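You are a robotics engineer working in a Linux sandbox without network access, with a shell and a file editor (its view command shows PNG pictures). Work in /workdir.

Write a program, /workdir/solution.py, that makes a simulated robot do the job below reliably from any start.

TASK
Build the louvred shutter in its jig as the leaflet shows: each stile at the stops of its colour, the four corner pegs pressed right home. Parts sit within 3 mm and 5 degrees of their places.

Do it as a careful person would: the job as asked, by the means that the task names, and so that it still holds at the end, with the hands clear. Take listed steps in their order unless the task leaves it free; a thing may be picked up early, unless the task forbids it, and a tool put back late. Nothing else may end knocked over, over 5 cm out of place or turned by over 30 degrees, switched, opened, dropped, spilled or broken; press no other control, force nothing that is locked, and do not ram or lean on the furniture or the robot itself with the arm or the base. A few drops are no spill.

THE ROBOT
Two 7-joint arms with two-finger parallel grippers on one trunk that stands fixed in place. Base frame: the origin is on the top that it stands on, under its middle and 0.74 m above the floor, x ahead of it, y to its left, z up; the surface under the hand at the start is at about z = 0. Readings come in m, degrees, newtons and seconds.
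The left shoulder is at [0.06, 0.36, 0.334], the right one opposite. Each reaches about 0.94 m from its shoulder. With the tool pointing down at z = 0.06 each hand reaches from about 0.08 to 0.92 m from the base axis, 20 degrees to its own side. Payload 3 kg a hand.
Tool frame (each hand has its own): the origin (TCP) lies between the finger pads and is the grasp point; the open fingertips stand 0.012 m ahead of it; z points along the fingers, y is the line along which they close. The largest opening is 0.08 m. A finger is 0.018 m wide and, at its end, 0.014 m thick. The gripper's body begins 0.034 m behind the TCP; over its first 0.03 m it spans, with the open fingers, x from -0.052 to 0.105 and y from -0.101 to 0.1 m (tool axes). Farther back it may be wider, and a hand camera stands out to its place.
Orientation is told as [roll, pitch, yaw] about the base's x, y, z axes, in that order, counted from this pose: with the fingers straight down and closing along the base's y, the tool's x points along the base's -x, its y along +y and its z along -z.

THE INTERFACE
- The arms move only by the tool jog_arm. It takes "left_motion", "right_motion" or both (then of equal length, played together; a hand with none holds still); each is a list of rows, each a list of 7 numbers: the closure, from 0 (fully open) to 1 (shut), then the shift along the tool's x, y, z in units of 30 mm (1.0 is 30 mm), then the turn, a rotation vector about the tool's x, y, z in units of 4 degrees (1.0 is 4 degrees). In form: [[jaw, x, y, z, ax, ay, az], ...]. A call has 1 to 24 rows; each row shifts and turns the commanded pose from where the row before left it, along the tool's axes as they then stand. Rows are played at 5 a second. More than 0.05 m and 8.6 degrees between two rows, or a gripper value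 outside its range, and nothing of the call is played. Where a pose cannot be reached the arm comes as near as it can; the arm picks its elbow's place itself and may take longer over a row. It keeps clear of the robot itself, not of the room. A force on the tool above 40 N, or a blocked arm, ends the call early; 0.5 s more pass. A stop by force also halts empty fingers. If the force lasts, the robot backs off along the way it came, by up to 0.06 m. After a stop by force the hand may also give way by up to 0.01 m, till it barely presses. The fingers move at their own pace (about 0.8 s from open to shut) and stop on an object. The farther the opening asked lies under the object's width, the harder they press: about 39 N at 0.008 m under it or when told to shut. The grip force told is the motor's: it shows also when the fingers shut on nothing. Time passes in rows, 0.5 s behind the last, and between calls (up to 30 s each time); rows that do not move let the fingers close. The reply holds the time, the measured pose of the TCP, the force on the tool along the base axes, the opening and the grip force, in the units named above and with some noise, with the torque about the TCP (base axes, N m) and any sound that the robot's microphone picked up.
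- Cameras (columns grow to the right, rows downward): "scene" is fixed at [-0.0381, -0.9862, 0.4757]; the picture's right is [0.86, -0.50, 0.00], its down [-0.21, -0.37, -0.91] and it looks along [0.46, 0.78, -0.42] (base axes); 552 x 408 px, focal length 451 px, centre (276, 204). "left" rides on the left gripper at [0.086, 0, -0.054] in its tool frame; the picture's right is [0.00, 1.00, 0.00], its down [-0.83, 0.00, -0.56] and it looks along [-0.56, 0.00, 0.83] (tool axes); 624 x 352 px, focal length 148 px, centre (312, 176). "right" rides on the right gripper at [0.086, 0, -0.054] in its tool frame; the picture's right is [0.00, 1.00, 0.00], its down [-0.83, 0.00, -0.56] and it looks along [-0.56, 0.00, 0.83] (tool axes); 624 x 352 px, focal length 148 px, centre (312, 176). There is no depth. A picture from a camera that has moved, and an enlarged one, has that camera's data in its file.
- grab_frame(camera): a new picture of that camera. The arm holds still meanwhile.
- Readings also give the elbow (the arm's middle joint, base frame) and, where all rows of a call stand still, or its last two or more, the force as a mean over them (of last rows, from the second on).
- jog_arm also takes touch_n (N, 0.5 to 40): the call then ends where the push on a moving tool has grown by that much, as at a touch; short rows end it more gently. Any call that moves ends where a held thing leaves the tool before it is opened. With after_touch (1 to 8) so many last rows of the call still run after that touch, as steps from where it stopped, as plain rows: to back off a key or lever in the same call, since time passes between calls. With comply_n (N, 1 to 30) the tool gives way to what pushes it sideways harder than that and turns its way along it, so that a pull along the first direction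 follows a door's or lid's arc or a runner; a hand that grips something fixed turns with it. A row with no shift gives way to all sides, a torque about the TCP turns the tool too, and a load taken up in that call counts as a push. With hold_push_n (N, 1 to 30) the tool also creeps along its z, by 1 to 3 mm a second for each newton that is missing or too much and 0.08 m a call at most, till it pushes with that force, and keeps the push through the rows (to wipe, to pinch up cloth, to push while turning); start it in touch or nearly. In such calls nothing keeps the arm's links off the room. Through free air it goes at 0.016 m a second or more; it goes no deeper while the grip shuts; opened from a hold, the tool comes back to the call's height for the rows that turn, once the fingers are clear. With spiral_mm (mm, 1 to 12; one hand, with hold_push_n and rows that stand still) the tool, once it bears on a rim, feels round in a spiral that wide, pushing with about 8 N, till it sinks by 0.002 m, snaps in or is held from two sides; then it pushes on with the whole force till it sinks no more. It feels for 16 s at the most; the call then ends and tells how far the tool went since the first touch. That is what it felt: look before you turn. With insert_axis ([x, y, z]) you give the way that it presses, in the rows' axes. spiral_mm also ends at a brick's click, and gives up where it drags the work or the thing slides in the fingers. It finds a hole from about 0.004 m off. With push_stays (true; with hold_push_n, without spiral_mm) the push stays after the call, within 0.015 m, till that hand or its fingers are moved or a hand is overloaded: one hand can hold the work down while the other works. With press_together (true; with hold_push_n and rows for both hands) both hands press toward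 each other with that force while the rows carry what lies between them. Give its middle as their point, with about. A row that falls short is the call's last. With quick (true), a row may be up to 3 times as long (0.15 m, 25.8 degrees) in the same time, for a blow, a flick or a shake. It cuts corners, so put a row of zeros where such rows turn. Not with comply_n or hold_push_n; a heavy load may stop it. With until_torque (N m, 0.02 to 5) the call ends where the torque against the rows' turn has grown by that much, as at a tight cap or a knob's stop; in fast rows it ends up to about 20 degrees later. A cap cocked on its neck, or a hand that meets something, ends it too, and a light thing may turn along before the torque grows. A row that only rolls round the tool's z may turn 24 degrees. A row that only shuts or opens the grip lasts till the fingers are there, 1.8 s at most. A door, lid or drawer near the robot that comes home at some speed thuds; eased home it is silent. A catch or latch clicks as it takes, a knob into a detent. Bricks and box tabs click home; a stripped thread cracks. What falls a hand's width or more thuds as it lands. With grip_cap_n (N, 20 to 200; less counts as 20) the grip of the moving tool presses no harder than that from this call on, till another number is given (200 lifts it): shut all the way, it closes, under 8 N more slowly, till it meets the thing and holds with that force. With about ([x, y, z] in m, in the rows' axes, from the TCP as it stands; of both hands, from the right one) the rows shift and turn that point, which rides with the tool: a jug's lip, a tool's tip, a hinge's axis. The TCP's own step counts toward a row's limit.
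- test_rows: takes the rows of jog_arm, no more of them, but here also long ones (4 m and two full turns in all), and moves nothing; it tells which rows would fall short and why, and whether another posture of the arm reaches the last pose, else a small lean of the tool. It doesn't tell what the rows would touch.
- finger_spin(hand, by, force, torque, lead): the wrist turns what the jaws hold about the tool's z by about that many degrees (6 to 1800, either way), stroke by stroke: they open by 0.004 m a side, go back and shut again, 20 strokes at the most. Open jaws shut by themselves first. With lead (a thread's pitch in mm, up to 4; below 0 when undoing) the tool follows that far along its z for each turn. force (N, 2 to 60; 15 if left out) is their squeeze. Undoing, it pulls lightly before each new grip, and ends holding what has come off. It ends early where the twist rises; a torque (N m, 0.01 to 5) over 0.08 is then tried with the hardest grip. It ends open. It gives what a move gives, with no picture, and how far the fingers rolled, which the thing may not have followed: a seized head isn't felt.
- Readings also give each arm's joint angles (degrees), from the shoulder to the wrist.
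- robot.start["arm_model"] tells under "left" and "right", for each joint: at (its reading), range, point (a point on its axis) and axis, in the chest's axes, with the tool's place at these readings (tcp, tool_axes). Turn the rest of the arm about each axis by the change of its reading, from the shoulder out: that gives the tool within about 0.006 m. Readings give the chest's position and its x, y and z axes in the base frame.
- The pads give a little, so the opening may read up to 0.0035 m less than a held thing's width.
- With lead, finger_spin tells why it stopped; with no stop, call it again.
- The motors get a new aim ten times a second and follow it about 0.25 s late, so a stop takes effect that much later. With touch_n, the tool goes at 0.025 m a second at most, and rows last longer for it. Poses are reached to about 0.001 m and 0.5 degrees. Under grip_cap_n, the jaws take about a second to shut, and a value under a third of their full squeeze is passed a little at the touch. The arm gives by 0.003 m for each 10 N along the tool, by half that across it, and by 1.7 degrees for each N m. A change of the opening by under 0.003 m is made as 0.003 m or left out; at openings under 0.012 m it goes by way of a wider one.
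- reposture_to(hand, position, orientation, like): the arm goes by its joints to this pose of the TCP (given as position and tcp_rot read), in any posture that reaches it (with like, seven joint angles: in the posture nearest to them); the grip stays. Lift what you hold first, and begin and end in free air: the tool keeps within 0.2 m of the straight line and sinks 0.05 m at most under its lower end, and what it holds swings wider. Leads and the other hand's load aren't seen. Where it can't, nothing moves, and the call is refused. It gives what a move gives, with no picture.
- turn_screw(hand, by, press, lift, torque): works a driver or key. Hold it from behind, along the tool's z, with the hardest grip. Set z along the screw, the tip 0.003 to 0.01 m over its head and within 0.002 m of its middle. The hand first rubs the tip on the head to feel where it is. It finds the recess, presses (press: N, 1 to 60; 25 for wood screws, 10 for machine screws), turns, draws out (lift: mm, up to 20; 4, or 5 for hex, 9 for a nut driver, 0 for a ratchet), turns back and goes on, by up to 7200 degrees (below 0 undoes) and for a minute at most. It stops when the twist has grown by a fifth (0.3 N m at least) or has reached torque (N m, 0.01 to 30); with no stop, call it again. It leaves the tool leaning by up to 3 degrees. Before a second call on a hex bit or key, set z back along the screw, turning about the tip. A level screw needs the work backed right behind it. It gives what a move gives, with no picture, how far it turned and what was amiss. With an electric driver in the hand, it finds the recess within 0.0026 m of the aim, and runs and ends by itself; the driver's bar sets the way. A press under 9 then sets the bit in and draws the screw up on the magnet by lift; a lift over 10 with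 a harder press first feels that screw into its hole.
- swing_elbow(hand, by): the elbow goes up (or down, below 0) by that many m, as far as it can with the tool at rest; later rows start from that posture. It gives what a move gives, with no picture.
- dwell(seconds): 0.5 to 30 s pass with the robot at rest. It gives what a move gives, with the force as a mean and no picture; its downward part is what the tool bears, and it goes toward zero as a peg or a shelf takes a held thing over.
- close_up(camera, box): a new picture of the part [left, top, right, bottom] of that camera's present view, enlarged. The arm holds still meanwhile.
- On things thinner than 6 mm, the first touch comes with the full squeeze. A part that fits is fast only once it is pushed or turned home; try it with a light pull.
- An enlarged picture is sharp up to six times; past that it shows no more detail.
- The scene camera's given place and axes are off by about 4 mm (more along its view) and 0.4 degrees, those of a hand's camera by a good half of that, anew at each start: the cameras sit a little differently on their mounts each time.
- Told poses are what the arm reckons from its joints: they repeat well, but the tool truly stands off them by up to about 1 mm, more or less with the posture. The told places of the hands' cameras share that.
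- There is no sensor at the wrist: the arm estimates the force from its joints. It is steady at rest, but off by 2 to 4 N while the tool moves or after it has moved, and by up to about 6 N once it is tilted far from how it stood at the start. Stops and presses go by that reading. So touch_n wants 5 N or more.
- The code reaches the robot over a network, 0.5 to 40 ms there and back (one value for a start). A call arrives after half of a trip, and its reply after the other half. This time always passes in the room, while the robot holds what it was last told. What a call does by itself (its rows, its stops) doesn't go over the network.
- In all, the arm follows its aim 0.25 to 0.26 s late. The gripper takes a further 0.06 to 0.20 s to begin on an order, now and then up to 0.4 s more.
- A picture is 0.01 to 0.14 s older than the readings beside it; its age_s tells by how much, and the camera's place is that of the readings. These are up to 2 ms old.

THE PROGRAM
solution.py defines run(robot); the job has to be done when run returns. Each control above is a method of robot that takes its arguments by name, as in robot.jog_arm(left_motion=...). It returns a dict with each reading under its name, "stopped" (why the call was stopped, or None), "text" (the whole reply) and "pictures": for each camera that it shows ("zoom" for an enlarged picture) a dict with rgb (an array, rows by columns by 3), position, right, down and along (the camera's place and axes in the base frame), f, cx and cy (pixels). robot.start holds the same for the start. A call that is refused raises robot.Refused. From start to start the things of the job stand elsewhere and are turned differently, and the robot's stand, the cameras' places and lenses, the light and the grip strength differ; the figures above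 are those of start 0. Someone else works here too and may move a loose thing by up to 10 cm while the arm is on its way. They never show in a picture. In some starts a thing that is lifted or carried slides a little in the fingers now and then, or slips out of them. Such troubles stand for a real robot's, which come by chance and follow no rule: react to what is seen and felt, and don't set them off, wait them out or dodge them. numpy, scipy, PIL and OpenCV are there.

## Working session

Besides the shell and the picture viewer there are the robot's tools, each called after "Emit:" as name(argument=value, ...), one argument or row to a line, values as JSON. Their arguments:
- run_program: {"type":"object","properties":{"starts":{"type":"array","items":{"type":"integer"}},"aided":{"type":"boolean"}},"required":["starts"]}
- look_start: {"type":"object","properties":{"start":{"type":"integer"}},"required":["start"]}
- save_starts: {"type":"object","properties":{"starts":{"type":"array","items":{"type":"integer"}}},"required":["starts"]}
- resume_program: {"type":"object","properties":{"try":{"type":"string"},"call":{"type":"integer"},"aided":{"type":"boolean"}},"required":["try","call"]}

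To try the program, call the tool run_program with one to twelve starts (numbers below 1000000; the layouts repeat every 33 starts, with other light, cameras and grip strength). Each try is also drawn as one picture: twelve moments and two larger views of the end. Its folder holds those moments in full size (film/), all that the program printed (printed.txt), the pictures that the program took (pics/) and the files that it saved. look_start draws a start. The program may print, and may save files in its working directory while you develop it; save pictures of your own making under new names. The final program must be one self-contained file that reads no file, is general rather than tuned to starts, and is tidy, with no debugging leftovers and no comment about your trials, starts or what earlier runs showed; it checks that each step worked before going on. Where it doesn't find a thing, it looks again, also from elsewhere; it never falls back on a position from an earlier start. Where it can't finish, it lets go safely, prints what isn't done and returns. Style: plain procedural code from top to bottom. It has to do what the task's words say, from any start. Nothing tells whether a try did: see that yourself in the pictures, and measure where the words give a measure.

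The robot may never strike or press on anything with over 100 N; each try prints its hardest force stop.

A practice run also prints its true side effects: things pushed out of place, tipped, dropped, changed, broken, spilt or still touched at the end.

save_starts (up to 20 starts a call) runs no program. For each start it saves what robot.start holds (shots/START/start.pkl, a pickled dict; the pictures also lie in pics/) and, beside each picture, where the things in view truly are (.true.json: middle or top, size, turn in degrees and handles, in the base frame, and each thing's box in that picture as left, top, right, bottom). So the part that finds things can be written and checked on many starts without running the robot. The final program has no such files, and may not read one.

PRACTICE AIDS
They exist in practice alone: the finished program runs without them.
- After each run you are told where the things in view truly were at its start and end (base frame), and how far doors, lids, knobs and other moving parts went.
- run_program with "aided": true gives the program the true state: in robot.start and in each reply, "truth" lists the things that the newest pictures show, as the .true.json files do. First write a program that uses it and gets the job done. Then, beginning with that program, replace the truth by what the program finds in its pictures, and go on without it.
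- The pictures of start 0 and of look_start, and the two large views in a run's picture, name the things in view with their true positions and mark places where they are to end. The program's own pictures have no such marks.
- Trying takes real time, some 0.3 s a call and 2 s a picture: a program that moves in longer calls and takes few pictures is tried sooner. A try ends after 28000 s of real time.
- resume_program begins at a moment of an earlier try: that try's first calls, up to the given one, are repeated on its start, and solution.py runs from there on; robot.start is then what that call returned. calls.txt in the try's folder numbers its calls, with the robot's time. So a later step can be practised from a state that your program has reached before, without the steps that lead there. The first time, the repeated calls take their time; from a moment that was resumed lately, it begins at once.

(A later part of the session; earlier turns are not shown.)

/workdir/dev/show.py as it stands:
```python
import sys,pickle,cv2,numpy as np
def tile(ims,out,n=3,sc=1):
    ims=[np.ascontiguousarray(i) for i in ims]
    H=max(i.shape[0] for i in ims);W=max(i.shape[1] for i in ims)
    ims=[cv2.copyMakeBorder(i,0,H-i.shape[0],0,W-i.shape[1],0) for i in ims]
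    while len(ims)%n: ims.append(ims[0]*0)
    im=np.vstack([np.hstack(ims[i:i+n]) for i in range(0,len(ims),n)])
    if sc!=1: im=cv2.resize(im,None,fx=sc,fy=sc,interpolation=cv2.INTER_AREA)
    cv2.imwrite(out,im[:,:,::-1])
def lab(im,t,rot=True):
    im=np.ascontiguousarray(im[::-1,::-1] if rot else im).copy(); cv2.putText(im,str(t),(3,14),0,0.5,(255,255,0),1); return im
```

View /workdir/v/a.png

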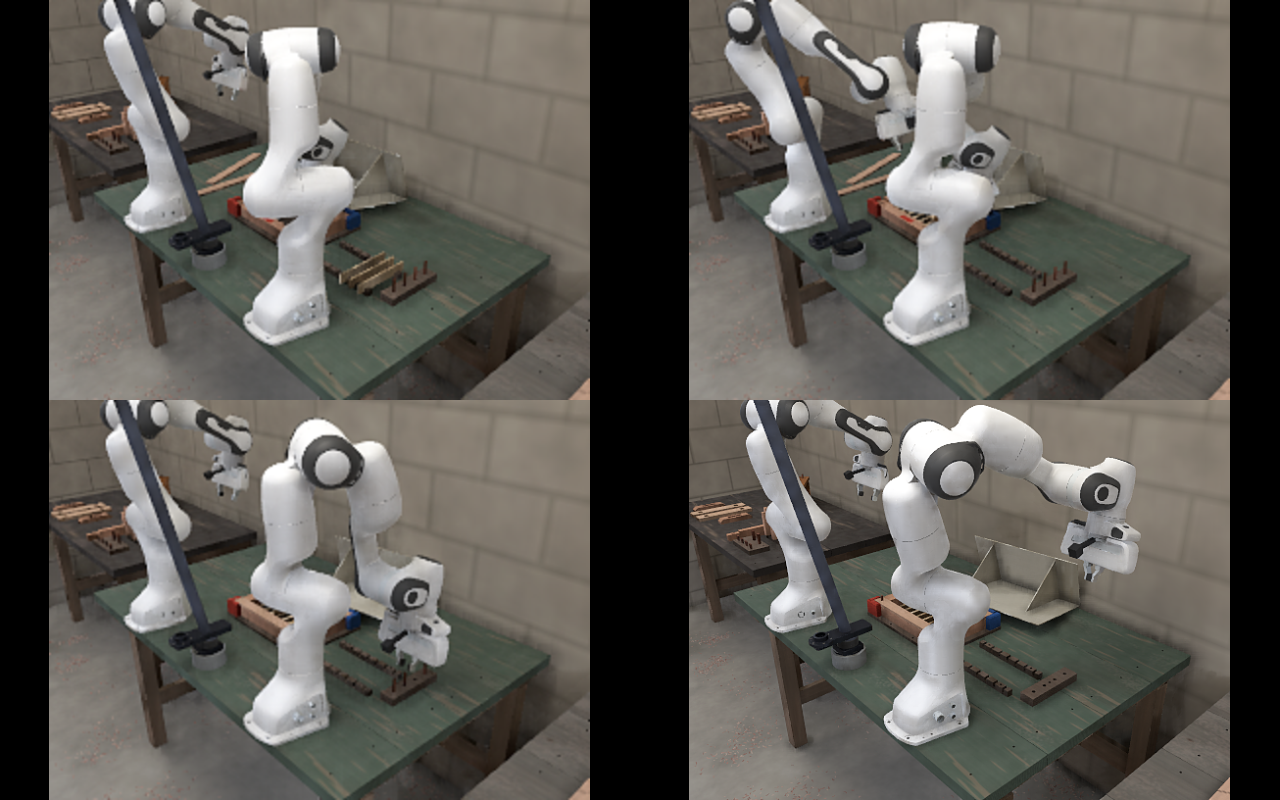

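```bash
cd /workdir && cat > dev/ends.py <<'E'
# montage of the last film frame of each run
import sys,glob
from PIL import Image,ImageDraw
ds=[x for a in sys.argv[1:] for x in sorted(glob.glob(f'runs/{a}*'))]
W,H=330,250;n=6 if len(ds)>12 else 4
o=Image.new('RGB',(n*W,H*((len(ds)+n-1)//n)))
for i,d in enumerate(ds):
    im=Image.open(sorted(glob.glob(d+'/film/11_*'))[0]).convert('RGB').crop((50,0,590,400)).resize((W,H),Image.LANCZOS)
    ImageDraw.Draw(im).text((3,H-12),d[5:],fill='yellow');o.paste(im,((i%n)*W,(i//n)*H))
o.save('v/a.png')
E
python3 dev/ends.py 041 042; for d in runs/035* runs/041* runs/042*; do echo $d $(grep "leaflet \[" $d/out.txt | grep "fit#" | cut -c1-120); done; cat src/60_finding.py; ls shots
```

```text
runs/035_start60 9 10s fit#1 leaflet [9] [569.0 86.2 0.1 -0.0 -0.0 -1.6] d (0.9 3.3 0.1 -0.0 -0.0 0.4) sup 0.86
runs/035_start61 9 9s fit#1 leaflet [9] [562.5 32.2 0.0 0.0 -0.0 1.3] d (1.2 8.3 0.0 0.0 -0.0 -0.7) sup 0.85
runs/035_start62 9 11s fit#1 leaflet [9] [540.9 0.0 0.0 -0.0 0.0 -4.7] d (1.7 -6.2 0.0 -0.0 0.0 1.3) sup 0.86
runs/035_start63 9 10s fit#1 leaflet [9] [560.0 47.9 0.1 0.0 -0.0 0.5] d (-1.0 0.9 0.1 0.0 -0.0 0.5) sup 0.86
runs/035_start64 9 11s fit#1 leaflet [9] [508.1 2.8 0.8 -0.0 -0.0 -7.2] d (0.2 -1.2 0.8 -0.0 -0.0 0.8) sup 1.00
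runs/035_start65 9 10s fit#1 leaflet [9] [557.9 56.6 -0.4 0.0 0.0 -0.2] d (2.9 6.6 -0.4 0.0 0.0 -0.2) sup 0.99
runs/035_start66 9 10s fit#1 leaflet [9] [538.3 9.3 0.0 -0.0 -0.0 -0.0] d (1.3 -1.7 0.0 -0.0 -0.0 -0.0) sup 0.96
runs/035_start67 9 10s fit#1 leaflet [9] [502.9 -12.8 -0.3 -0.0 0.0 -0.9] d (1.0 -5.0 -0.3 -0.0 0.0 1.1) sup 0.88
runs/035_start68 9 10s fit#1 leaflet [9] [533.3 9.0 -0.2 0.0 0.0 -0.5] d (2.3 -2.0 -0.2 0.0 0.0 -0.5) sup 0.96
runs/035_start69 9 10s fit#1 leaflet [9] [562.7 50.3 0.1 -0.0 -0.0 -0.2] d (1.7 3.3 0.1 -0.0 -0.0 -0.2) sup 0.85
runs/035_start70 9 10s fit#1 leaflet [9] [527.8 -10.8 0.3 -0.0 -0.0 -4.4] d (0.8 -0.9 0.3 -0.0 -0.0 -0.4) sup 0.86
runs/035_start71 9 10s fit#1 leaflet [9] [555.7 74.9 0.5 0.0 -0.0 -0.5] d (0.7 3.9 0.5 0.0 -0.0 -0.5) sup 1.00
runs/041_start61 9 9s fit#1 leaflet [9] [562.9 24.3 -0.0 0.0 -0.0 1.3] d (1.9 -4.7 -0.0 0.0 -0.0 1.3) sup 0.84
runs/041_start71 9 10s fit#1 leaflet [9] [555.6 75.0 0.5 0.0 -0.0 -0.6] d (0.6 4.0 0.5 0.0 -0.0 -0.6) sup 1.00
runs/041_start72 9 11s fit#1 leaflet [9] [560.7 53.5 -0.1 -0.0 0.0 -0.1] d (2.7 6.5 -0.1 -0.0 0.0 -0.1) sup 0.86
runs/041_start73 9 11s fit#1 leaflet [9] [560.2 49.3 0.6 0.0 -0.0 0.0] d (-0.8 2.3 0.6 0.0 -0.0 0.0) sup 1.00
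runs/041_start74 9 10s fit#1 leaflet [9] [561.2 47.9 0.1 -0.0 -0.0 -0.1] d (0.2 0.9 0.1 -0.0 -0.0 -0.1) sup 1.00
runs/041_start75 9 10s fit#1 leaflet [9] [570.6 103.9 0.1 0.0 -0.0 -1.0] d (1.7 -0.0 0.1 0.0 -0.0 1.0) sup 0.00
runs/041_start76 9 9s fit#1 leaflet [9] [553.8 -36.2 0.0 -0.0 0.0 -0.6] d (1.7 -5.6 0.0 -0.0 0.0 1.4) sup 0.93
runs/041_start77 9 10s fit#1 leaflet [9] [530.9 9.4 0.4 0.0 -0.0 -5.3] d (0.4 -0.7 0.4 0.0 -0.0 0.7) sup 0.96
runs/041_start78 9 10s fit#1 leaflet [9] [558.1 91.4 0.2 0.0 -0.0 0.5] d (0.1 2.4 0.2 0.0 -0.0 0.5) sup 0.85
runs/041_start79 9 10s fit#1 leaflet [9] [560.6 101.4 0.9 0.0 -0.0 -0.6] d (-0.4 3.4 0.9 0.0 -0.0 -0.6) sup 1.00
runs/041_start80 9 10s fit#1 leaflet [9] [562.6 54.0 0.1 0.0 -0.0 0.0] d (1.6 4.0 0.1 0.0 -0.0 0.0) sup 0.85
runs/041_start81 9 10s fit#1 leaflet [9] [560.3 42.0 0.1 0.0 -0.0 -0.2] d (-0.7 4.0 0.1 0.0 -0.0 -0.2) sup 0.85
runs/042_start82 9 11s fit#1 leaflet [9] [563.3 50.2 0.0 -0.0 -0.0 1.2] d (2.3 0.2 0.0 -0.0 -0.0 1.2) sup 0.86
runs/042_start83 9 9s fit#1 leaflet [9] [500.4 -1.7 0.1 -0.0 -0.0 -5.5] d (0.9 -3.0 0.1 -0.0 -0.0 0.5) sup 0.84
runs/042_start84 9 10s fit#1 leaflet [9] [559.6 4.9 -0.1 -0.0 0.0 -1.0] d (3.0 -6.4 -0.1 -0.0 0.0 1.0) sup 0.93
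runs/042_start85 9 10s fit#1 leaflet [9] [565.0 -68.5 -0.0 -0.0 0.0 -1.2] d (4.0 1.5 -0.0 -0.0 0.0 -1.2) sup 0.18
runs/042_start86 9 10s fit#1 leaflet [9] [496.1 30.4 1.5 0.0 -0.0 -4.1] d (-0.4 2.0 1.5 0.0 -0.0 -0.1) sup 0.99
runs/042_start87 9 11s fit#1 leaflet [9] [567.9 49.1 0.5 0.0 -0.0 -0.8] d (0.9 2.1 0.5 0.0 -0.0 -0.8) sup 1.00
runs/042_start88 9 12s fit#1 leaflet [9] [562.4 10.0 0.0 0.0 -0.0 -0.1] d (1.4 -1.0 0.0 0.0 -0.0 -0.1) sup 0.88
runs/042_start89 9 10s fit#1 leaflet [9] [544.7 -6.9 0.1 -0.0 -0.0 5.4] d (2.4 0.9 0.1 -0.0 -0.0 -0.6) sup 0.82
runs/042_start90 9 10s fit#1 leaflet [9] [548.1 -1.0 0.0 -0.0 -0.0 1.3] d (2.1 -6.0 0.0 -0.0 -0.0 1.3) sup 0.85
runs/042_start91 9 11s fit#1 leaflet [9] [557.9 88.2 0.1 0.0 -0.0 0.1] d (-0.1 2.2 0.1 0.0 -0.0 0.1) sup 0.85
runs/042_start92 9 10s fit#1 leaflet [9] [491.1 -64.7 0.5 -0.0 -0.0 2.3] d (-1.3 0.8 0.5 -0.0 -0.0 0.3) sup 0.74
runs/042_start93 9 11s fit#1 leaflet [9] [568.2 80.8 0.4 0.0 -0.0 -1.5] d (0.2 0.8 0.4 0.0 -0.0 0.5) sup 0.99
# ---------------------------------------------------------------- finding things

def hull_of(part):
    return apply(part["pose"], MODELS[part["kind"]]["hull"])


def find_jig(robot):
    for target in ((0.37, 0.0), (0.45, 0.15), (0.45, -0.15)):
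        if look_from(robot, "left", (*target, 0), 0.42):
            views = [picture(robot, "left")]
            for pose, _ in scan(views, MODELS["jig"], (0.15, 0.6, -0.3, 0.3), range(-45, 46, 2), 0.003, 2):
                pose, backing = fit(views, MODELS["jig"], pose, (0.02, 0.02, 0.005, 0.3, 0.3, 5), (0.01, 0.006, 0.004))
                if backing > 0.6:
                    return pose
    return None


def find_leaflet(robot, jig):
    for aside in (0.0, 0.15, -0.15):
        if look_from(robot, "left", apply(jig, (0.2, aside, 0.05)), 0.36, pitch=10):
            views = [picture(robot, "left")]
            for pose, score in scan(views, MODELS["leaflet"], (0.3, 0.8, -0.4, 0.4), range(-30, 31, 2), 0.003, 1):
                pose, _ = fit(views, MODELS["leaflet"], pose, ON_TOP, (0.008, 0.004, 0.003), surroundings())
                if score > 0.4:
                    return pose
    return None


def calibrate(robot, hand, guess):
    """Fit the camera's place on its mount, and the jig's pose, to pictures of the jig from all round."""
    model, views, x = MODELS["jig"], [], np.zeros(12)
    spread = np.r_[0.01, 0.01, 0.001, 0.001, 0.001, 0.05, [0.003] * 3, [0.005] * 3]

    def relative(x, view):
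        return inverse(view["told"] @ twist(x[6:])) @ guess @ twist(x[:6])

    for aside, distance, yaw, pitch in ((0, 0.33, 0, 38), (-0.15, 0.24, 0, 10), (0.15, 0.24, 0, 10), (0, 0.24, 70, 0),
                                        (0, 0.27, 165, 15), (0, 0.24, 90, 38), (0, 0.24, 0, 0)):
        if not look_from(robot, hand, apply(guess, (0, aside * SIDE[hand], 0)), distance, -yaw * SIDE[hand], pitch):
            continue
        views += [picture(robot, hand, apply(guess, corners((-0.135, y), (0.135, 0), STOPS))) for y in (-0.19, 0.19)]
        for reach in (0.008, 0.004, 0.002, 0.001):
            matches = [match_edges(view, model, guess @ twist(x[:6]), [], reach) for view in views]
            matches = [match for match in matches if match]
            x = adjust(matches, relative, x, spread, reach)
            MOUNT[hand], JIG[hand] = twist(x[6:]), guess @ twist(x[:6])
    return len(views) >= 6 and support(matches, JIG[hand]) > 0.55


def missing(kind):
    return sum(name == kind for name, _ in SEATS) - sum(part["kind"] == kind for part in PARTS)


def model_of(part):
    return MODELS["flat slat" if part["kind"] == "slat" and part["lie"] is not UPRIGHT else part["kind"]]


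def new_part(kind, pose):
    """lie: which side is up; fallen: it has left its first place; hand: what holds it; seat: which one it fills."""
    return dict(kind=kind, pose=pose, lie=UPRIGHT, fallen=False, hand=None, seat=None)


def spot(robot, hand, kinds, area):
    """Note the parts of these kinds that the hand's camera sees and that aren't known yet."""
    wide = picture(robot, hand, corners(area[::2], area[1::2], 0.02))
    for kind in kinds:
        model, thin = MODELS[kind], kind in ("slat", "peg")
        if not missing(kind):
            continue
        yaws = np.arange(0, model["period"], 1.0 if thin else 2.5)
        for pose, score in scan([wide], model, area, yaws, 0.0015 if thin else 0.003, 10, model.get("level", 0.0)):
            part = new_part(kind, pose)
            if score < (0.5 if thin else 0.3) or not missing(kind) or taken(part):
                continue
            views = [picture(robot, hand, hull_of(part))]
            reaches = (0.003, 0.002, 0.001) if thin else (0.008, 0.004, 0.002, 0.001)
            part["pose"], backing = fit(views, model, pose, ON_TOP, reaches, screens(part))
            if backing > 0.55 and in_sight(views[0], hull_of(part), []).mean() > 0.8 and not taken(part):
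                PARTS.append(part)


def topmost(kind, pose, lies):
    """Of the poses that look alike and of these sides, the two that face upward most."""
    alike, lie = max(itertools.product(MODELS[kind]["alike"], lies), key=lambda pair: (pose @ pair[0] @ pair[1])[2, 2])
    return dict(pose=pose @ middle_of(kind) @ alike @ inverse(middle_of(kind)), lie=lie)


def fallen_part(kind, pose):
    lies = [UPRIGHT, turn("y", 90)] if kind == "peg" else [UPRIGHT] + FLANKS + [INVERTED] * ("stile" in kind)
    return dict(new_part(kind, pose), fallen=True, **topmost(kind, pose, lies))


def strays(views, colour, area):
    """Clouds of points, the largest first, that show this colour from all sides though no known part explains it."""
    grid = np.moveaxis(np.mgrid[area[0]:area[1]:0.003, area[2]:area[3]:0.003, 0.002:0.12:0.003], 0, 3)
    coloured = np.array([sample(colour_map(view, colour), project(view, grid).reshape(len(grid), -1, 2)).ravel() > 0
                         for view in views])
    likely = coloured.sum(0) >= 2
    points, votes = grid.reshape(-1, 3)[likely], 0
    similar = solids_of(part for part in PARTS if MODELS[part["kind"]]["colour"] == colour)
    for view, matching in zip(views, coloured[:, likely]):
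        eye = camera(view)[:3, 3]
        explained = hidden(2 * points - eye, eye, [solid + (0, 0, 0, 0.002) for solid in similar])
        votes = votes + in_sight(view, points, surroundings()) * np.where(matching, np.where(explained, 0.5, 1), -2)
    likely[likely] = votes >= 2
    labels, _ = ndimage.label(likely.reshape(grid.shape[:3]), np.ones((3, 3, 3)))
    sizes = np.bincount(labels.ravel())
    return [grid[labels == label] for label in np.argsort(-sizes) if label and sizes[label] > 15]


def fallen_guesses(views, kind, area):
    """Poses in which a part of this kind may lie: as it was laid out, or along any stray streak of its colour."""
    model, length = MODELS[kind], max(MODELS[kind]["size"])
    laid_out = scan(views, model, area, range(0, model["period"], 2), 0.002, 8, model.get("level", 0.0))
    guesses = [pose for pose, _ in laid_out if not taken(new_part(kind, pose))][:2]
    streaks = []
    for cloud in strays(views, model["colour"], np.add(area, np.multiply(length / 2, (-1, 1, -1, 1)))):
        middle = cloud.mean(0)
        axis = np.linalg.eigh(np.cov(cloud.T))[1][:, -1]
        low, high = np.percentile((cloud - middle) @ axis, (0.5, 99.5))
        pose = shift(*middle) @ turn("yz", np.degrees([-np.arcsin(axis[2]), np.arctan2(axis[1], axis[0])]))
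        places = [(low + high) / 2] if high - low > 0.95 * length else [low + length / 2, high - length / 2]
        if 0.4 * length < high - low < 1.4 * length:
            streaks.append([pose @ shift(x, 0, z) for x in places for z in (0, -0.008)])
    along = (turn("y", 90) if kind == "peg" else UPRIGHT) @ inverse(middle_of(kind))
    ends = (0,) if model["period"] == 180 else (0, 180)
    return guesses + [pose @ turn("xz", angles) @ along
                      for poses in streaks[:3] for pose in poses for angles in itertools.product(model["rolls"], ends)]


def rests(part):
    """Whether the part lies on the bench or on something known, rather than under the bench or in mid air."""
    lowest = hull_of(part)[:, 2].min()
    return lowest > -0.004 and min(lowest, clearance(hull_of(part), surroundings() + RACKS)) < 0.01


def best_fit(views, kind, guesses, reaches, roll=20):
    """The part as it fits the pictures best, in a place that is free, and its support."""
    spread = (0.02, 0.02, 0.02, roll, 20, 20)
    fits = [fit(views, model_of(fallen_part(kind, guess)), guess, spread, reaches, surroundings()) for guess in guesses]
    parts = [(fallen_part(kind, pose), backing) for pose, backing in fits]
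    possible = [(part, backing) for part, backing in parts if not taken(part) and rests(part)]
    return max(possible, key=lambda item: item[1], default=(None, 0.0))


def end_for_end(part, pose):
    middle = middle_of(part["kind"]) @ part["lie"]
    return pose @ middle @ turn("z", 180) @ inverse(middle)


def check_peg(views, part):
    """Turn a lying peg end for end if its outline tapers at the head. Tells whether it has a peg's colour."""
    axis = apply(part["pose"], [(0, 0, z) for z in np.linspace(-0.004, 0.064, 136)])
    widths, tapers = [], []
    for view in views:
        across = np.cross(part["pose"][:3, 2], camera(view)[:3, 3] - axis[0])
        strip = axis[:, None] + np.linspace(-0.006, 0.006, 25)[:, None] * across / np.linalg.norm(across)
        width = sample(colour_map(view, "peg"), project(view, strip)).clip(0).mean(1)
        share = ramp(width, 0, np.median(width) + 1e-6)
        widths.append(width.mean())
        tapers.append(share[:28] @ (1 - share[:28]) - share[-28:] @ (1 - share[-28:]))
    if part["lie"] is not UPRIGHT and np.median(tapers) < 0:
        part["pose"] = end_for_end(part, part["pose"])
    return np.median(widths) > 0.2


def spot_fallen(robot, hand, kind, x, y):
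    """Look round this place for a part that may lie on its side, aslant or on top of other things."""
    area, reach = (x - 0.14, x + 0.14, y - 0.14, y + 0.14), max(MODELS[kind]["size"]) / 4
    views = look_round(robot, hand, corners(area[::2], area[1::2], 0.02, -reach), 0.33)
    if len(views) < 2:
        return
    part, backing = best_fit(views, kind, fallen_guesses(views, kind, area), (0.008, 0.005, 0.003, 0.0015))
    if backing < 0.3:
        return
    near = look_round(robot, hand, np.vstack([hull_of(part) + margin for margin in (-0.012, 0.012)]), 0.2 + reach)
    views, level = (near + views)[:4], between_pads(part)[0]
    flat = model_of(part) is MODELS["flat slat"] and apart(level, part["pose"])[1] < 8
    guesses = [shift(z=z) @ end for pose in ([level] if flat else [level, part["pose"]])
               for end in (pose, end_for_end(part, pose)) for z in (0, -0.003, 0.003)]
    part, backing = best_fit(views, kind, guesses, (0.003, 0.0015, 0.001, 0.0007), 0.2 if flat else 20)
    if backing > 0.45 and (kind != "peg" or check_peg(views, part)):
        PARTS.append(part)


def racked(part):
    return "holder" in MODELS[part["kind"]] and part["lie"] is UPRIGHT


def screens(part):
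    """What may hide the part: the things round it, and the holder in which a slat or peg stands."""
    holder = [block((-1, -1, 0), (1, 1, HOLDERS))] if racked(part) and not part["fallen"] else []
    return surroundings(part) + holder + giver_solids(part)


def taken(part):
    """Whether a known thing already fills the part's place."""
    core = [(x, 0, z) for x in (-0.3, -0.1, 0.1, 0.3) for z in (0.06, 0.5, 0.9)]
    return clearance(apply(part["pose"], np.multiply(core, MODELS[part["kind"]]["size"])), surroundings()) < 0


def survey(robot, stations):
    for hand, x, y in stations:
        kinds = [kind for kind in GRIPS if missing(kind)]
        if kinds and look_from(robot, hand, (x + 0.04, y, 0), 0.4):
            spot(robot, hand, kinds, (x - 0.2, x + 0.2, y - 0.27, y + 0.27))


def search(robot, part):
    """Forget where the part and its loose neighbours were, and look for them: near by first, then everywhere."""
    x, y, _ = part["pose"][:3, 3]
    PARTS[:] = [other for other in PARTS if other is not part]
    hand = "left" if y > 0.1 else "right"
    JAWS.update(left=WIDE, right=WIDE)
    if part["fallen"] or racked(part):
        spot_fallen(robot, hand, part["kind"], x, y)
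    if missing(part["kind"]):
        PARTS[:] = [other for other in PARTS
                    if other["seat"] is not None or apart(other["pose"], part["pose"])[0] > 0.12]
        survey(robot, [(hand, x, y), (hand, x + 0.08, y - 0.1 * SIDE[hand])] + STATIONS)


def comb(robot, kind):
    """Look all over the bench for a missing part, however it may lie. Tells whether one turned up."""
    count = missing(kind)
    survey(robot, STATIONS)
    for hand, x, y in sorted(STATIONS, key=lambda station: station[0] == "left"):
        if missing(kind) == count > 0:
            spot_fallen(robot, hand, kind, x, y)
    return missing(kind) < count


def find_everything(robot):
    for hand in SIDE:
        SHOULDER[hand] = np.add(NOW["chest position"], robot.start["arm_model"][hand]["point"][0])
        column = block((-0.2, -0.075, 0), (0.075, 0.075, 0.42))
        cut = block((-0.2, -0.2, 0), (0.075, 0.075, 0.42))
        FIXED.extend(placed([np.vstack([column, placed([cut], turn("z", -45))[0]])], shift(*SHOULDER[hand][:2])))
        move(robot, hand, shift(z=max(0.0, 0.34 - AIM[hand][2, 3])) @ AIM[hand])
    FIXED.append(block((BENCH_DEPTH, -2, 0), (2, 2, 2)))
    jig = find_jig(robot)
    if jig is None:
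        return "the jig wasn't found"
    leaflet = find_leaflet(robot, jig)
    if leaflet is not None:
        FIXED.extend(placed(MODELS["leaflet"]["solids"], leaflet))
    for hand in SIDE:
        if not calibrate(robot, hand, jig):
            return "the jig couldn't be measured"
        if hand == "left":
            FIXED.extend(placed(MODELS["jig"]["solids"], JIG[hand]))
        survey(robot, [station for station in STATIONS[:5] if station[0] == hand])
    survey(robot, STATIONS[5:])
    for part in PARTS:
        RACKS.extend(placed(MODELS[part["kind"]].get("holder", []), part["pose"]))
        HOMES.extend((part["kind"], part["pose"] @ turn("z", angle)) for angle in (0, 180))
    return None


0
1
10
11
12
13
14
15
16
17
18
19
2
20
21
22
23
24
25
26
27
28
29
3
30
31
32
4
5
6
7
8
9
```

View /workdir/v/a.png

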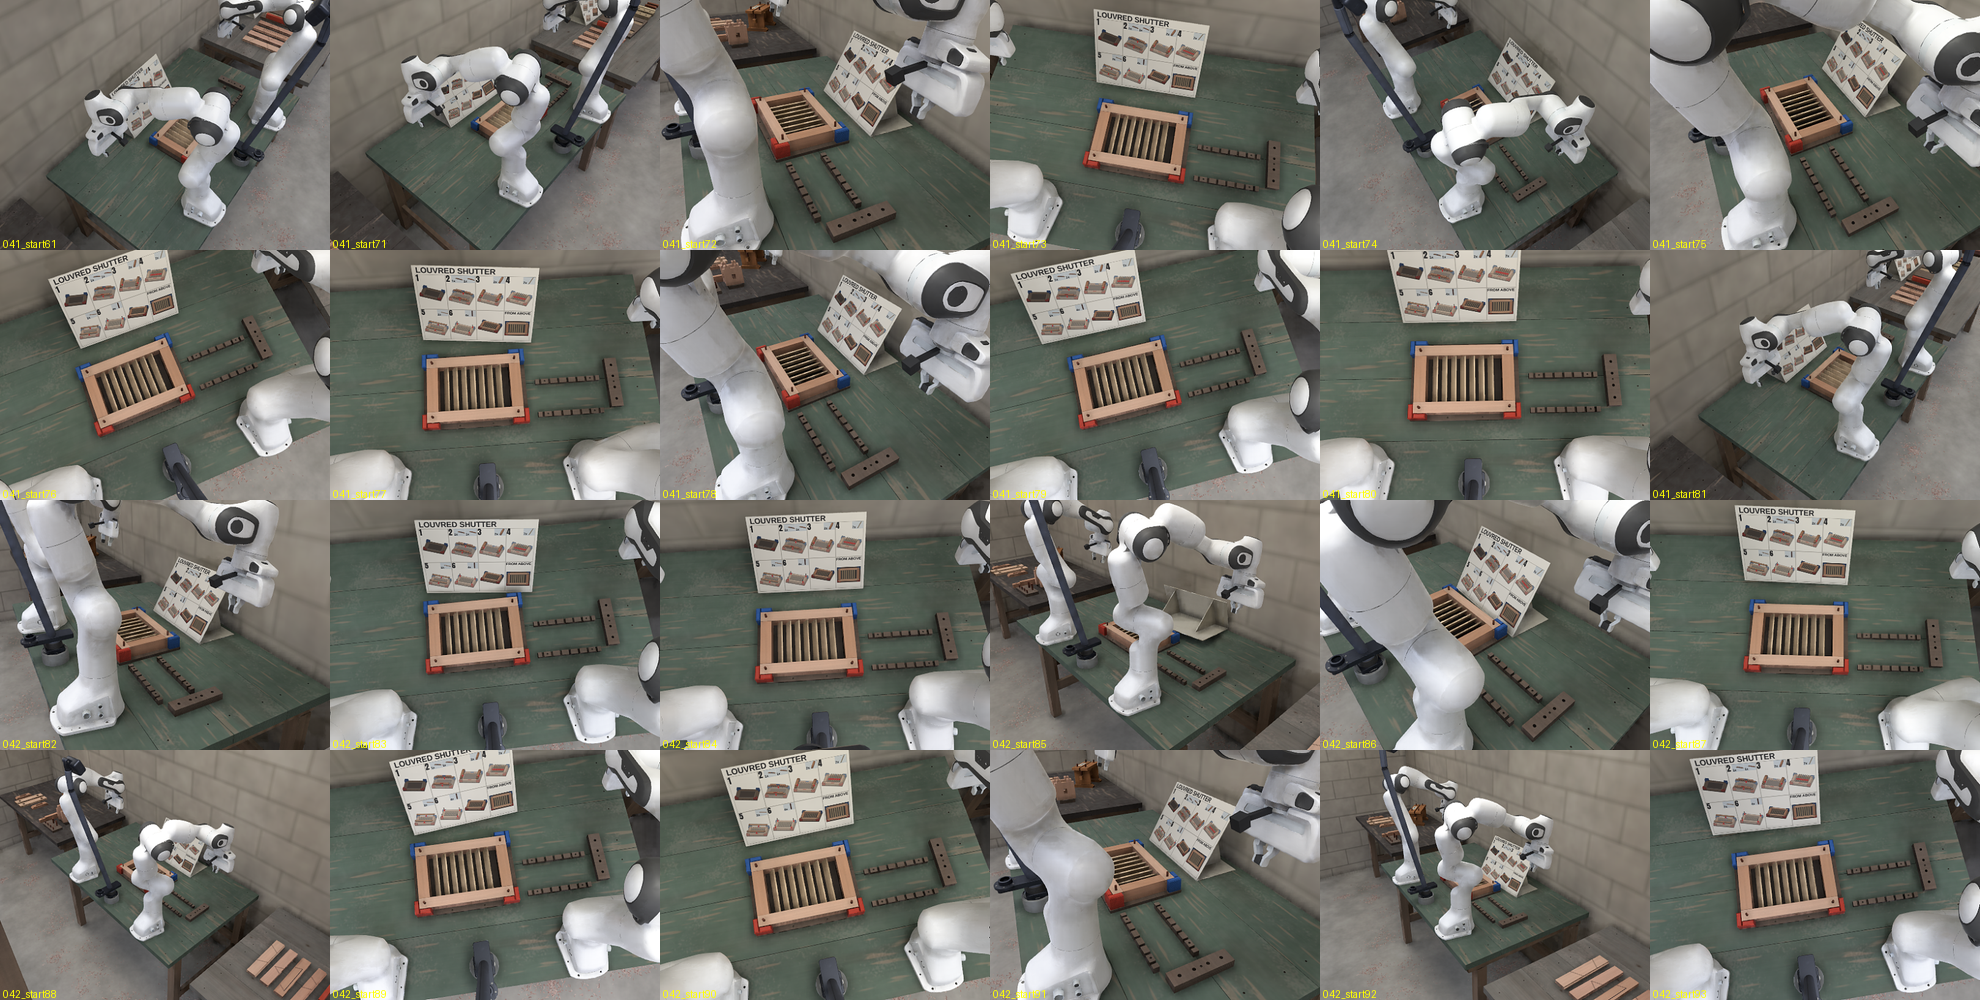

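```bash
cd /workdir && cat dev/sf.py dev/base.py; python3 dev/sf.py 042_start85 f1 && cp v/a.png v/b.png; python3 dev/sf.py 041_start75 f1; python3 -c "
from PIL import Image
a,b=Image.open('v/a.png'),Image.open('v/b.png')
o=Image.new('RGB',(a.width,a.height*2));o.paste(b,(0,0));o.paste(a,(0,a.height));o.save('v/a.png');print(o.size)"; for d in runs/*start19 runs/*start52 runs/*start9 runs/*start42; do echo $d $(grep "leaflet \[" $d/out.txt 2>/dev/null| grep "fit#" | cut -c1-120); done; grep -h -i -A8 "leaflet" shots/19/pics/*true.json shots/19/*true.json 2>/dev/null | tr -d ' \n' | cut -c1-600
```

```text
# sf.py RUN f12 v30 ... : draw fits / views
exec(open('dev/base.py').read())
L=loadrun(sys.argv[1]);ims=[]
for a in sys.argv[2:]:
    if a[0]=='v': ims.append(lab(draw(getview(L,int(a[1:])),[]),a));continue
    ids,name,guess,spread,reaches,solids,T=L['fits'][int(a[1:])]
    for i in ids:
        v=getview(L,i);m=MODELS[name]
        if 'outline' in m: m=m['outline'](apply(inverse(T),camera(v)[:3,3]))
        ims.append(lab(draw(v,[(m,T)],solids),f'{a} v{i}'))
tile(ims,'v/a.png',min(3,len(ims)) if len(ims)!=4 else 2,1 if len(ims)<=4 else 0.8)
import os;os.environ['OPENBLAS_NUM_THREADS']='1'
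import cv2,numpy as np,pickle,time,json
from scipy.spatial.transform import Rotation
np.set_printoptions(precision=2,suppress=True,linewidth=170)
exec(open('dev/show.py').read())
import glob
for _f in sorted(glob.glob('src/*.py')): exec(compile(open(_f).read(),_f,'exec'))
MOUNT.update(left=np.eye(4),right=np.eye(4))
def six(T): return np.r_[T[:3,3]*1000,Rotation.from_matrix(T[:3,:3]).as_euler('xyz',degrees=True)]
def mkview(z):
    T=np.eye(4);T[:3,:3]=Rotation.from_matrix(np.c_[z['right'],z['down'],z['along']]).as_matrix();T[:3,3]=z['position']
    tool=np.eye(4);tool[:3,3],tool[:3,:3]=z['tool']
    return dict(told=T,hand=z['hand'],f=z['f'],centre=np.array([z['cx'],z['cy']])-0.5,image=cv2.GaussianBlur(z['rgb'].astype(np.float32),(0,0),0.7),tool=tool,opening=z['opening'],tag=z['tag'])
def draw(view,items,solids=(),k=1):
    im=cv2.resize(view['image'].clip(0,255).astype(np.uint8),None,fx=k,fy=k,interpolation=cv2.INTER_CUBIC)
    for model,pose in items:
        P=apply(pose,model['points']);s=in_sight(view,P,placed(model['solids'],pose)+list(solids))
        for u,v in (project(view,P[s])+0.5)*k-0.5: cv2.circle(im,(int(u*16),int(v*16)),14,(0,255,255),-1,cv2.LINE_AA,4)
    return im
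def load(s,run='006'): return [mkview(z) for z in pickle.load(open(f'runs/{run}_start{s}/log.pkl','rb'))]
def loadrun(d):
    L=pickle.load(open(glob.glob(f'runs/{d}/log.pkl')[0],'rb'))
    for n,v in L['state'].items():
        g=globals()[n]; g.clear(); (g.update if isinstance(g,dict) else g.extend)(v)
    return L
def getview(L,i): v=dict(L['views'][i]);v['image']=np.float32(cv2.imdecode(v['image'],1));return v
(624, 704)
runs/014_start19 9 10s fit#1 leaflet [9] [475.6 8.8 0.8 -0.0 -0.0 -1.6] d (-2.8 0.8 0.8 -0.0 -0.0 0.4) sup 0.89
runs/016_start19 9 10s fit#1 leaflet [9] [475.7 8.8 0.8 -0.0 -0.0 -1.6] d (-2.7 0.8 0.8 -0.0 -0.0 0.4) sup 0.90
runs/019_start19 9 11s fit#1 leaflet [9] [475.6 8.7 0.8 -0.0 -0.0 -1.6] d (-2.8 0.7 0.8 -0.0 -0.0 0.4) sup 0.91
runs/032_start52 9 10s fit#1 leaflet [9] [472.5 12.6 0.4 -0.0 -0.0 -2.2] d (-3.0 1.5 0.4 -0.0 -0.0 -0.2) sup 0.77
runs/020_start9 9 11s fit#1 leaflet [9] [570.1 104.2 0.9 0.0 -0.0 -0.7] d (0.1 3.2 0.9 0.0 -0.0 -0.7) sup 1.00
runs/021_start9 9 10s fit#1 leaflet [9] [570.2 104.6 0.8 0.0 -0.0 -0.8] d (1.3 -2.4 0.8 0.0 -0.0 1.2) sup 0.97
runs/022_start9 9 10s fit#1 leaflet [9] [570.2 104.3 0.9 0.0 -0.0 -0.7] d (0.2 3.3 0.9 0.0 -0.0 -0.7) sup 1.00
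runs/023_start9
runs/024_start9
runs/025_start9
runs/026_start9
runs/027_start9
runs/029_start42 9 10s fit#1 leaflet [9] [567.6 104.9 0.3 0.0 -0.0 -1.0] d (0.6 6.9 0.3 0.0 -0.0 -1.0) sup 0.25
```

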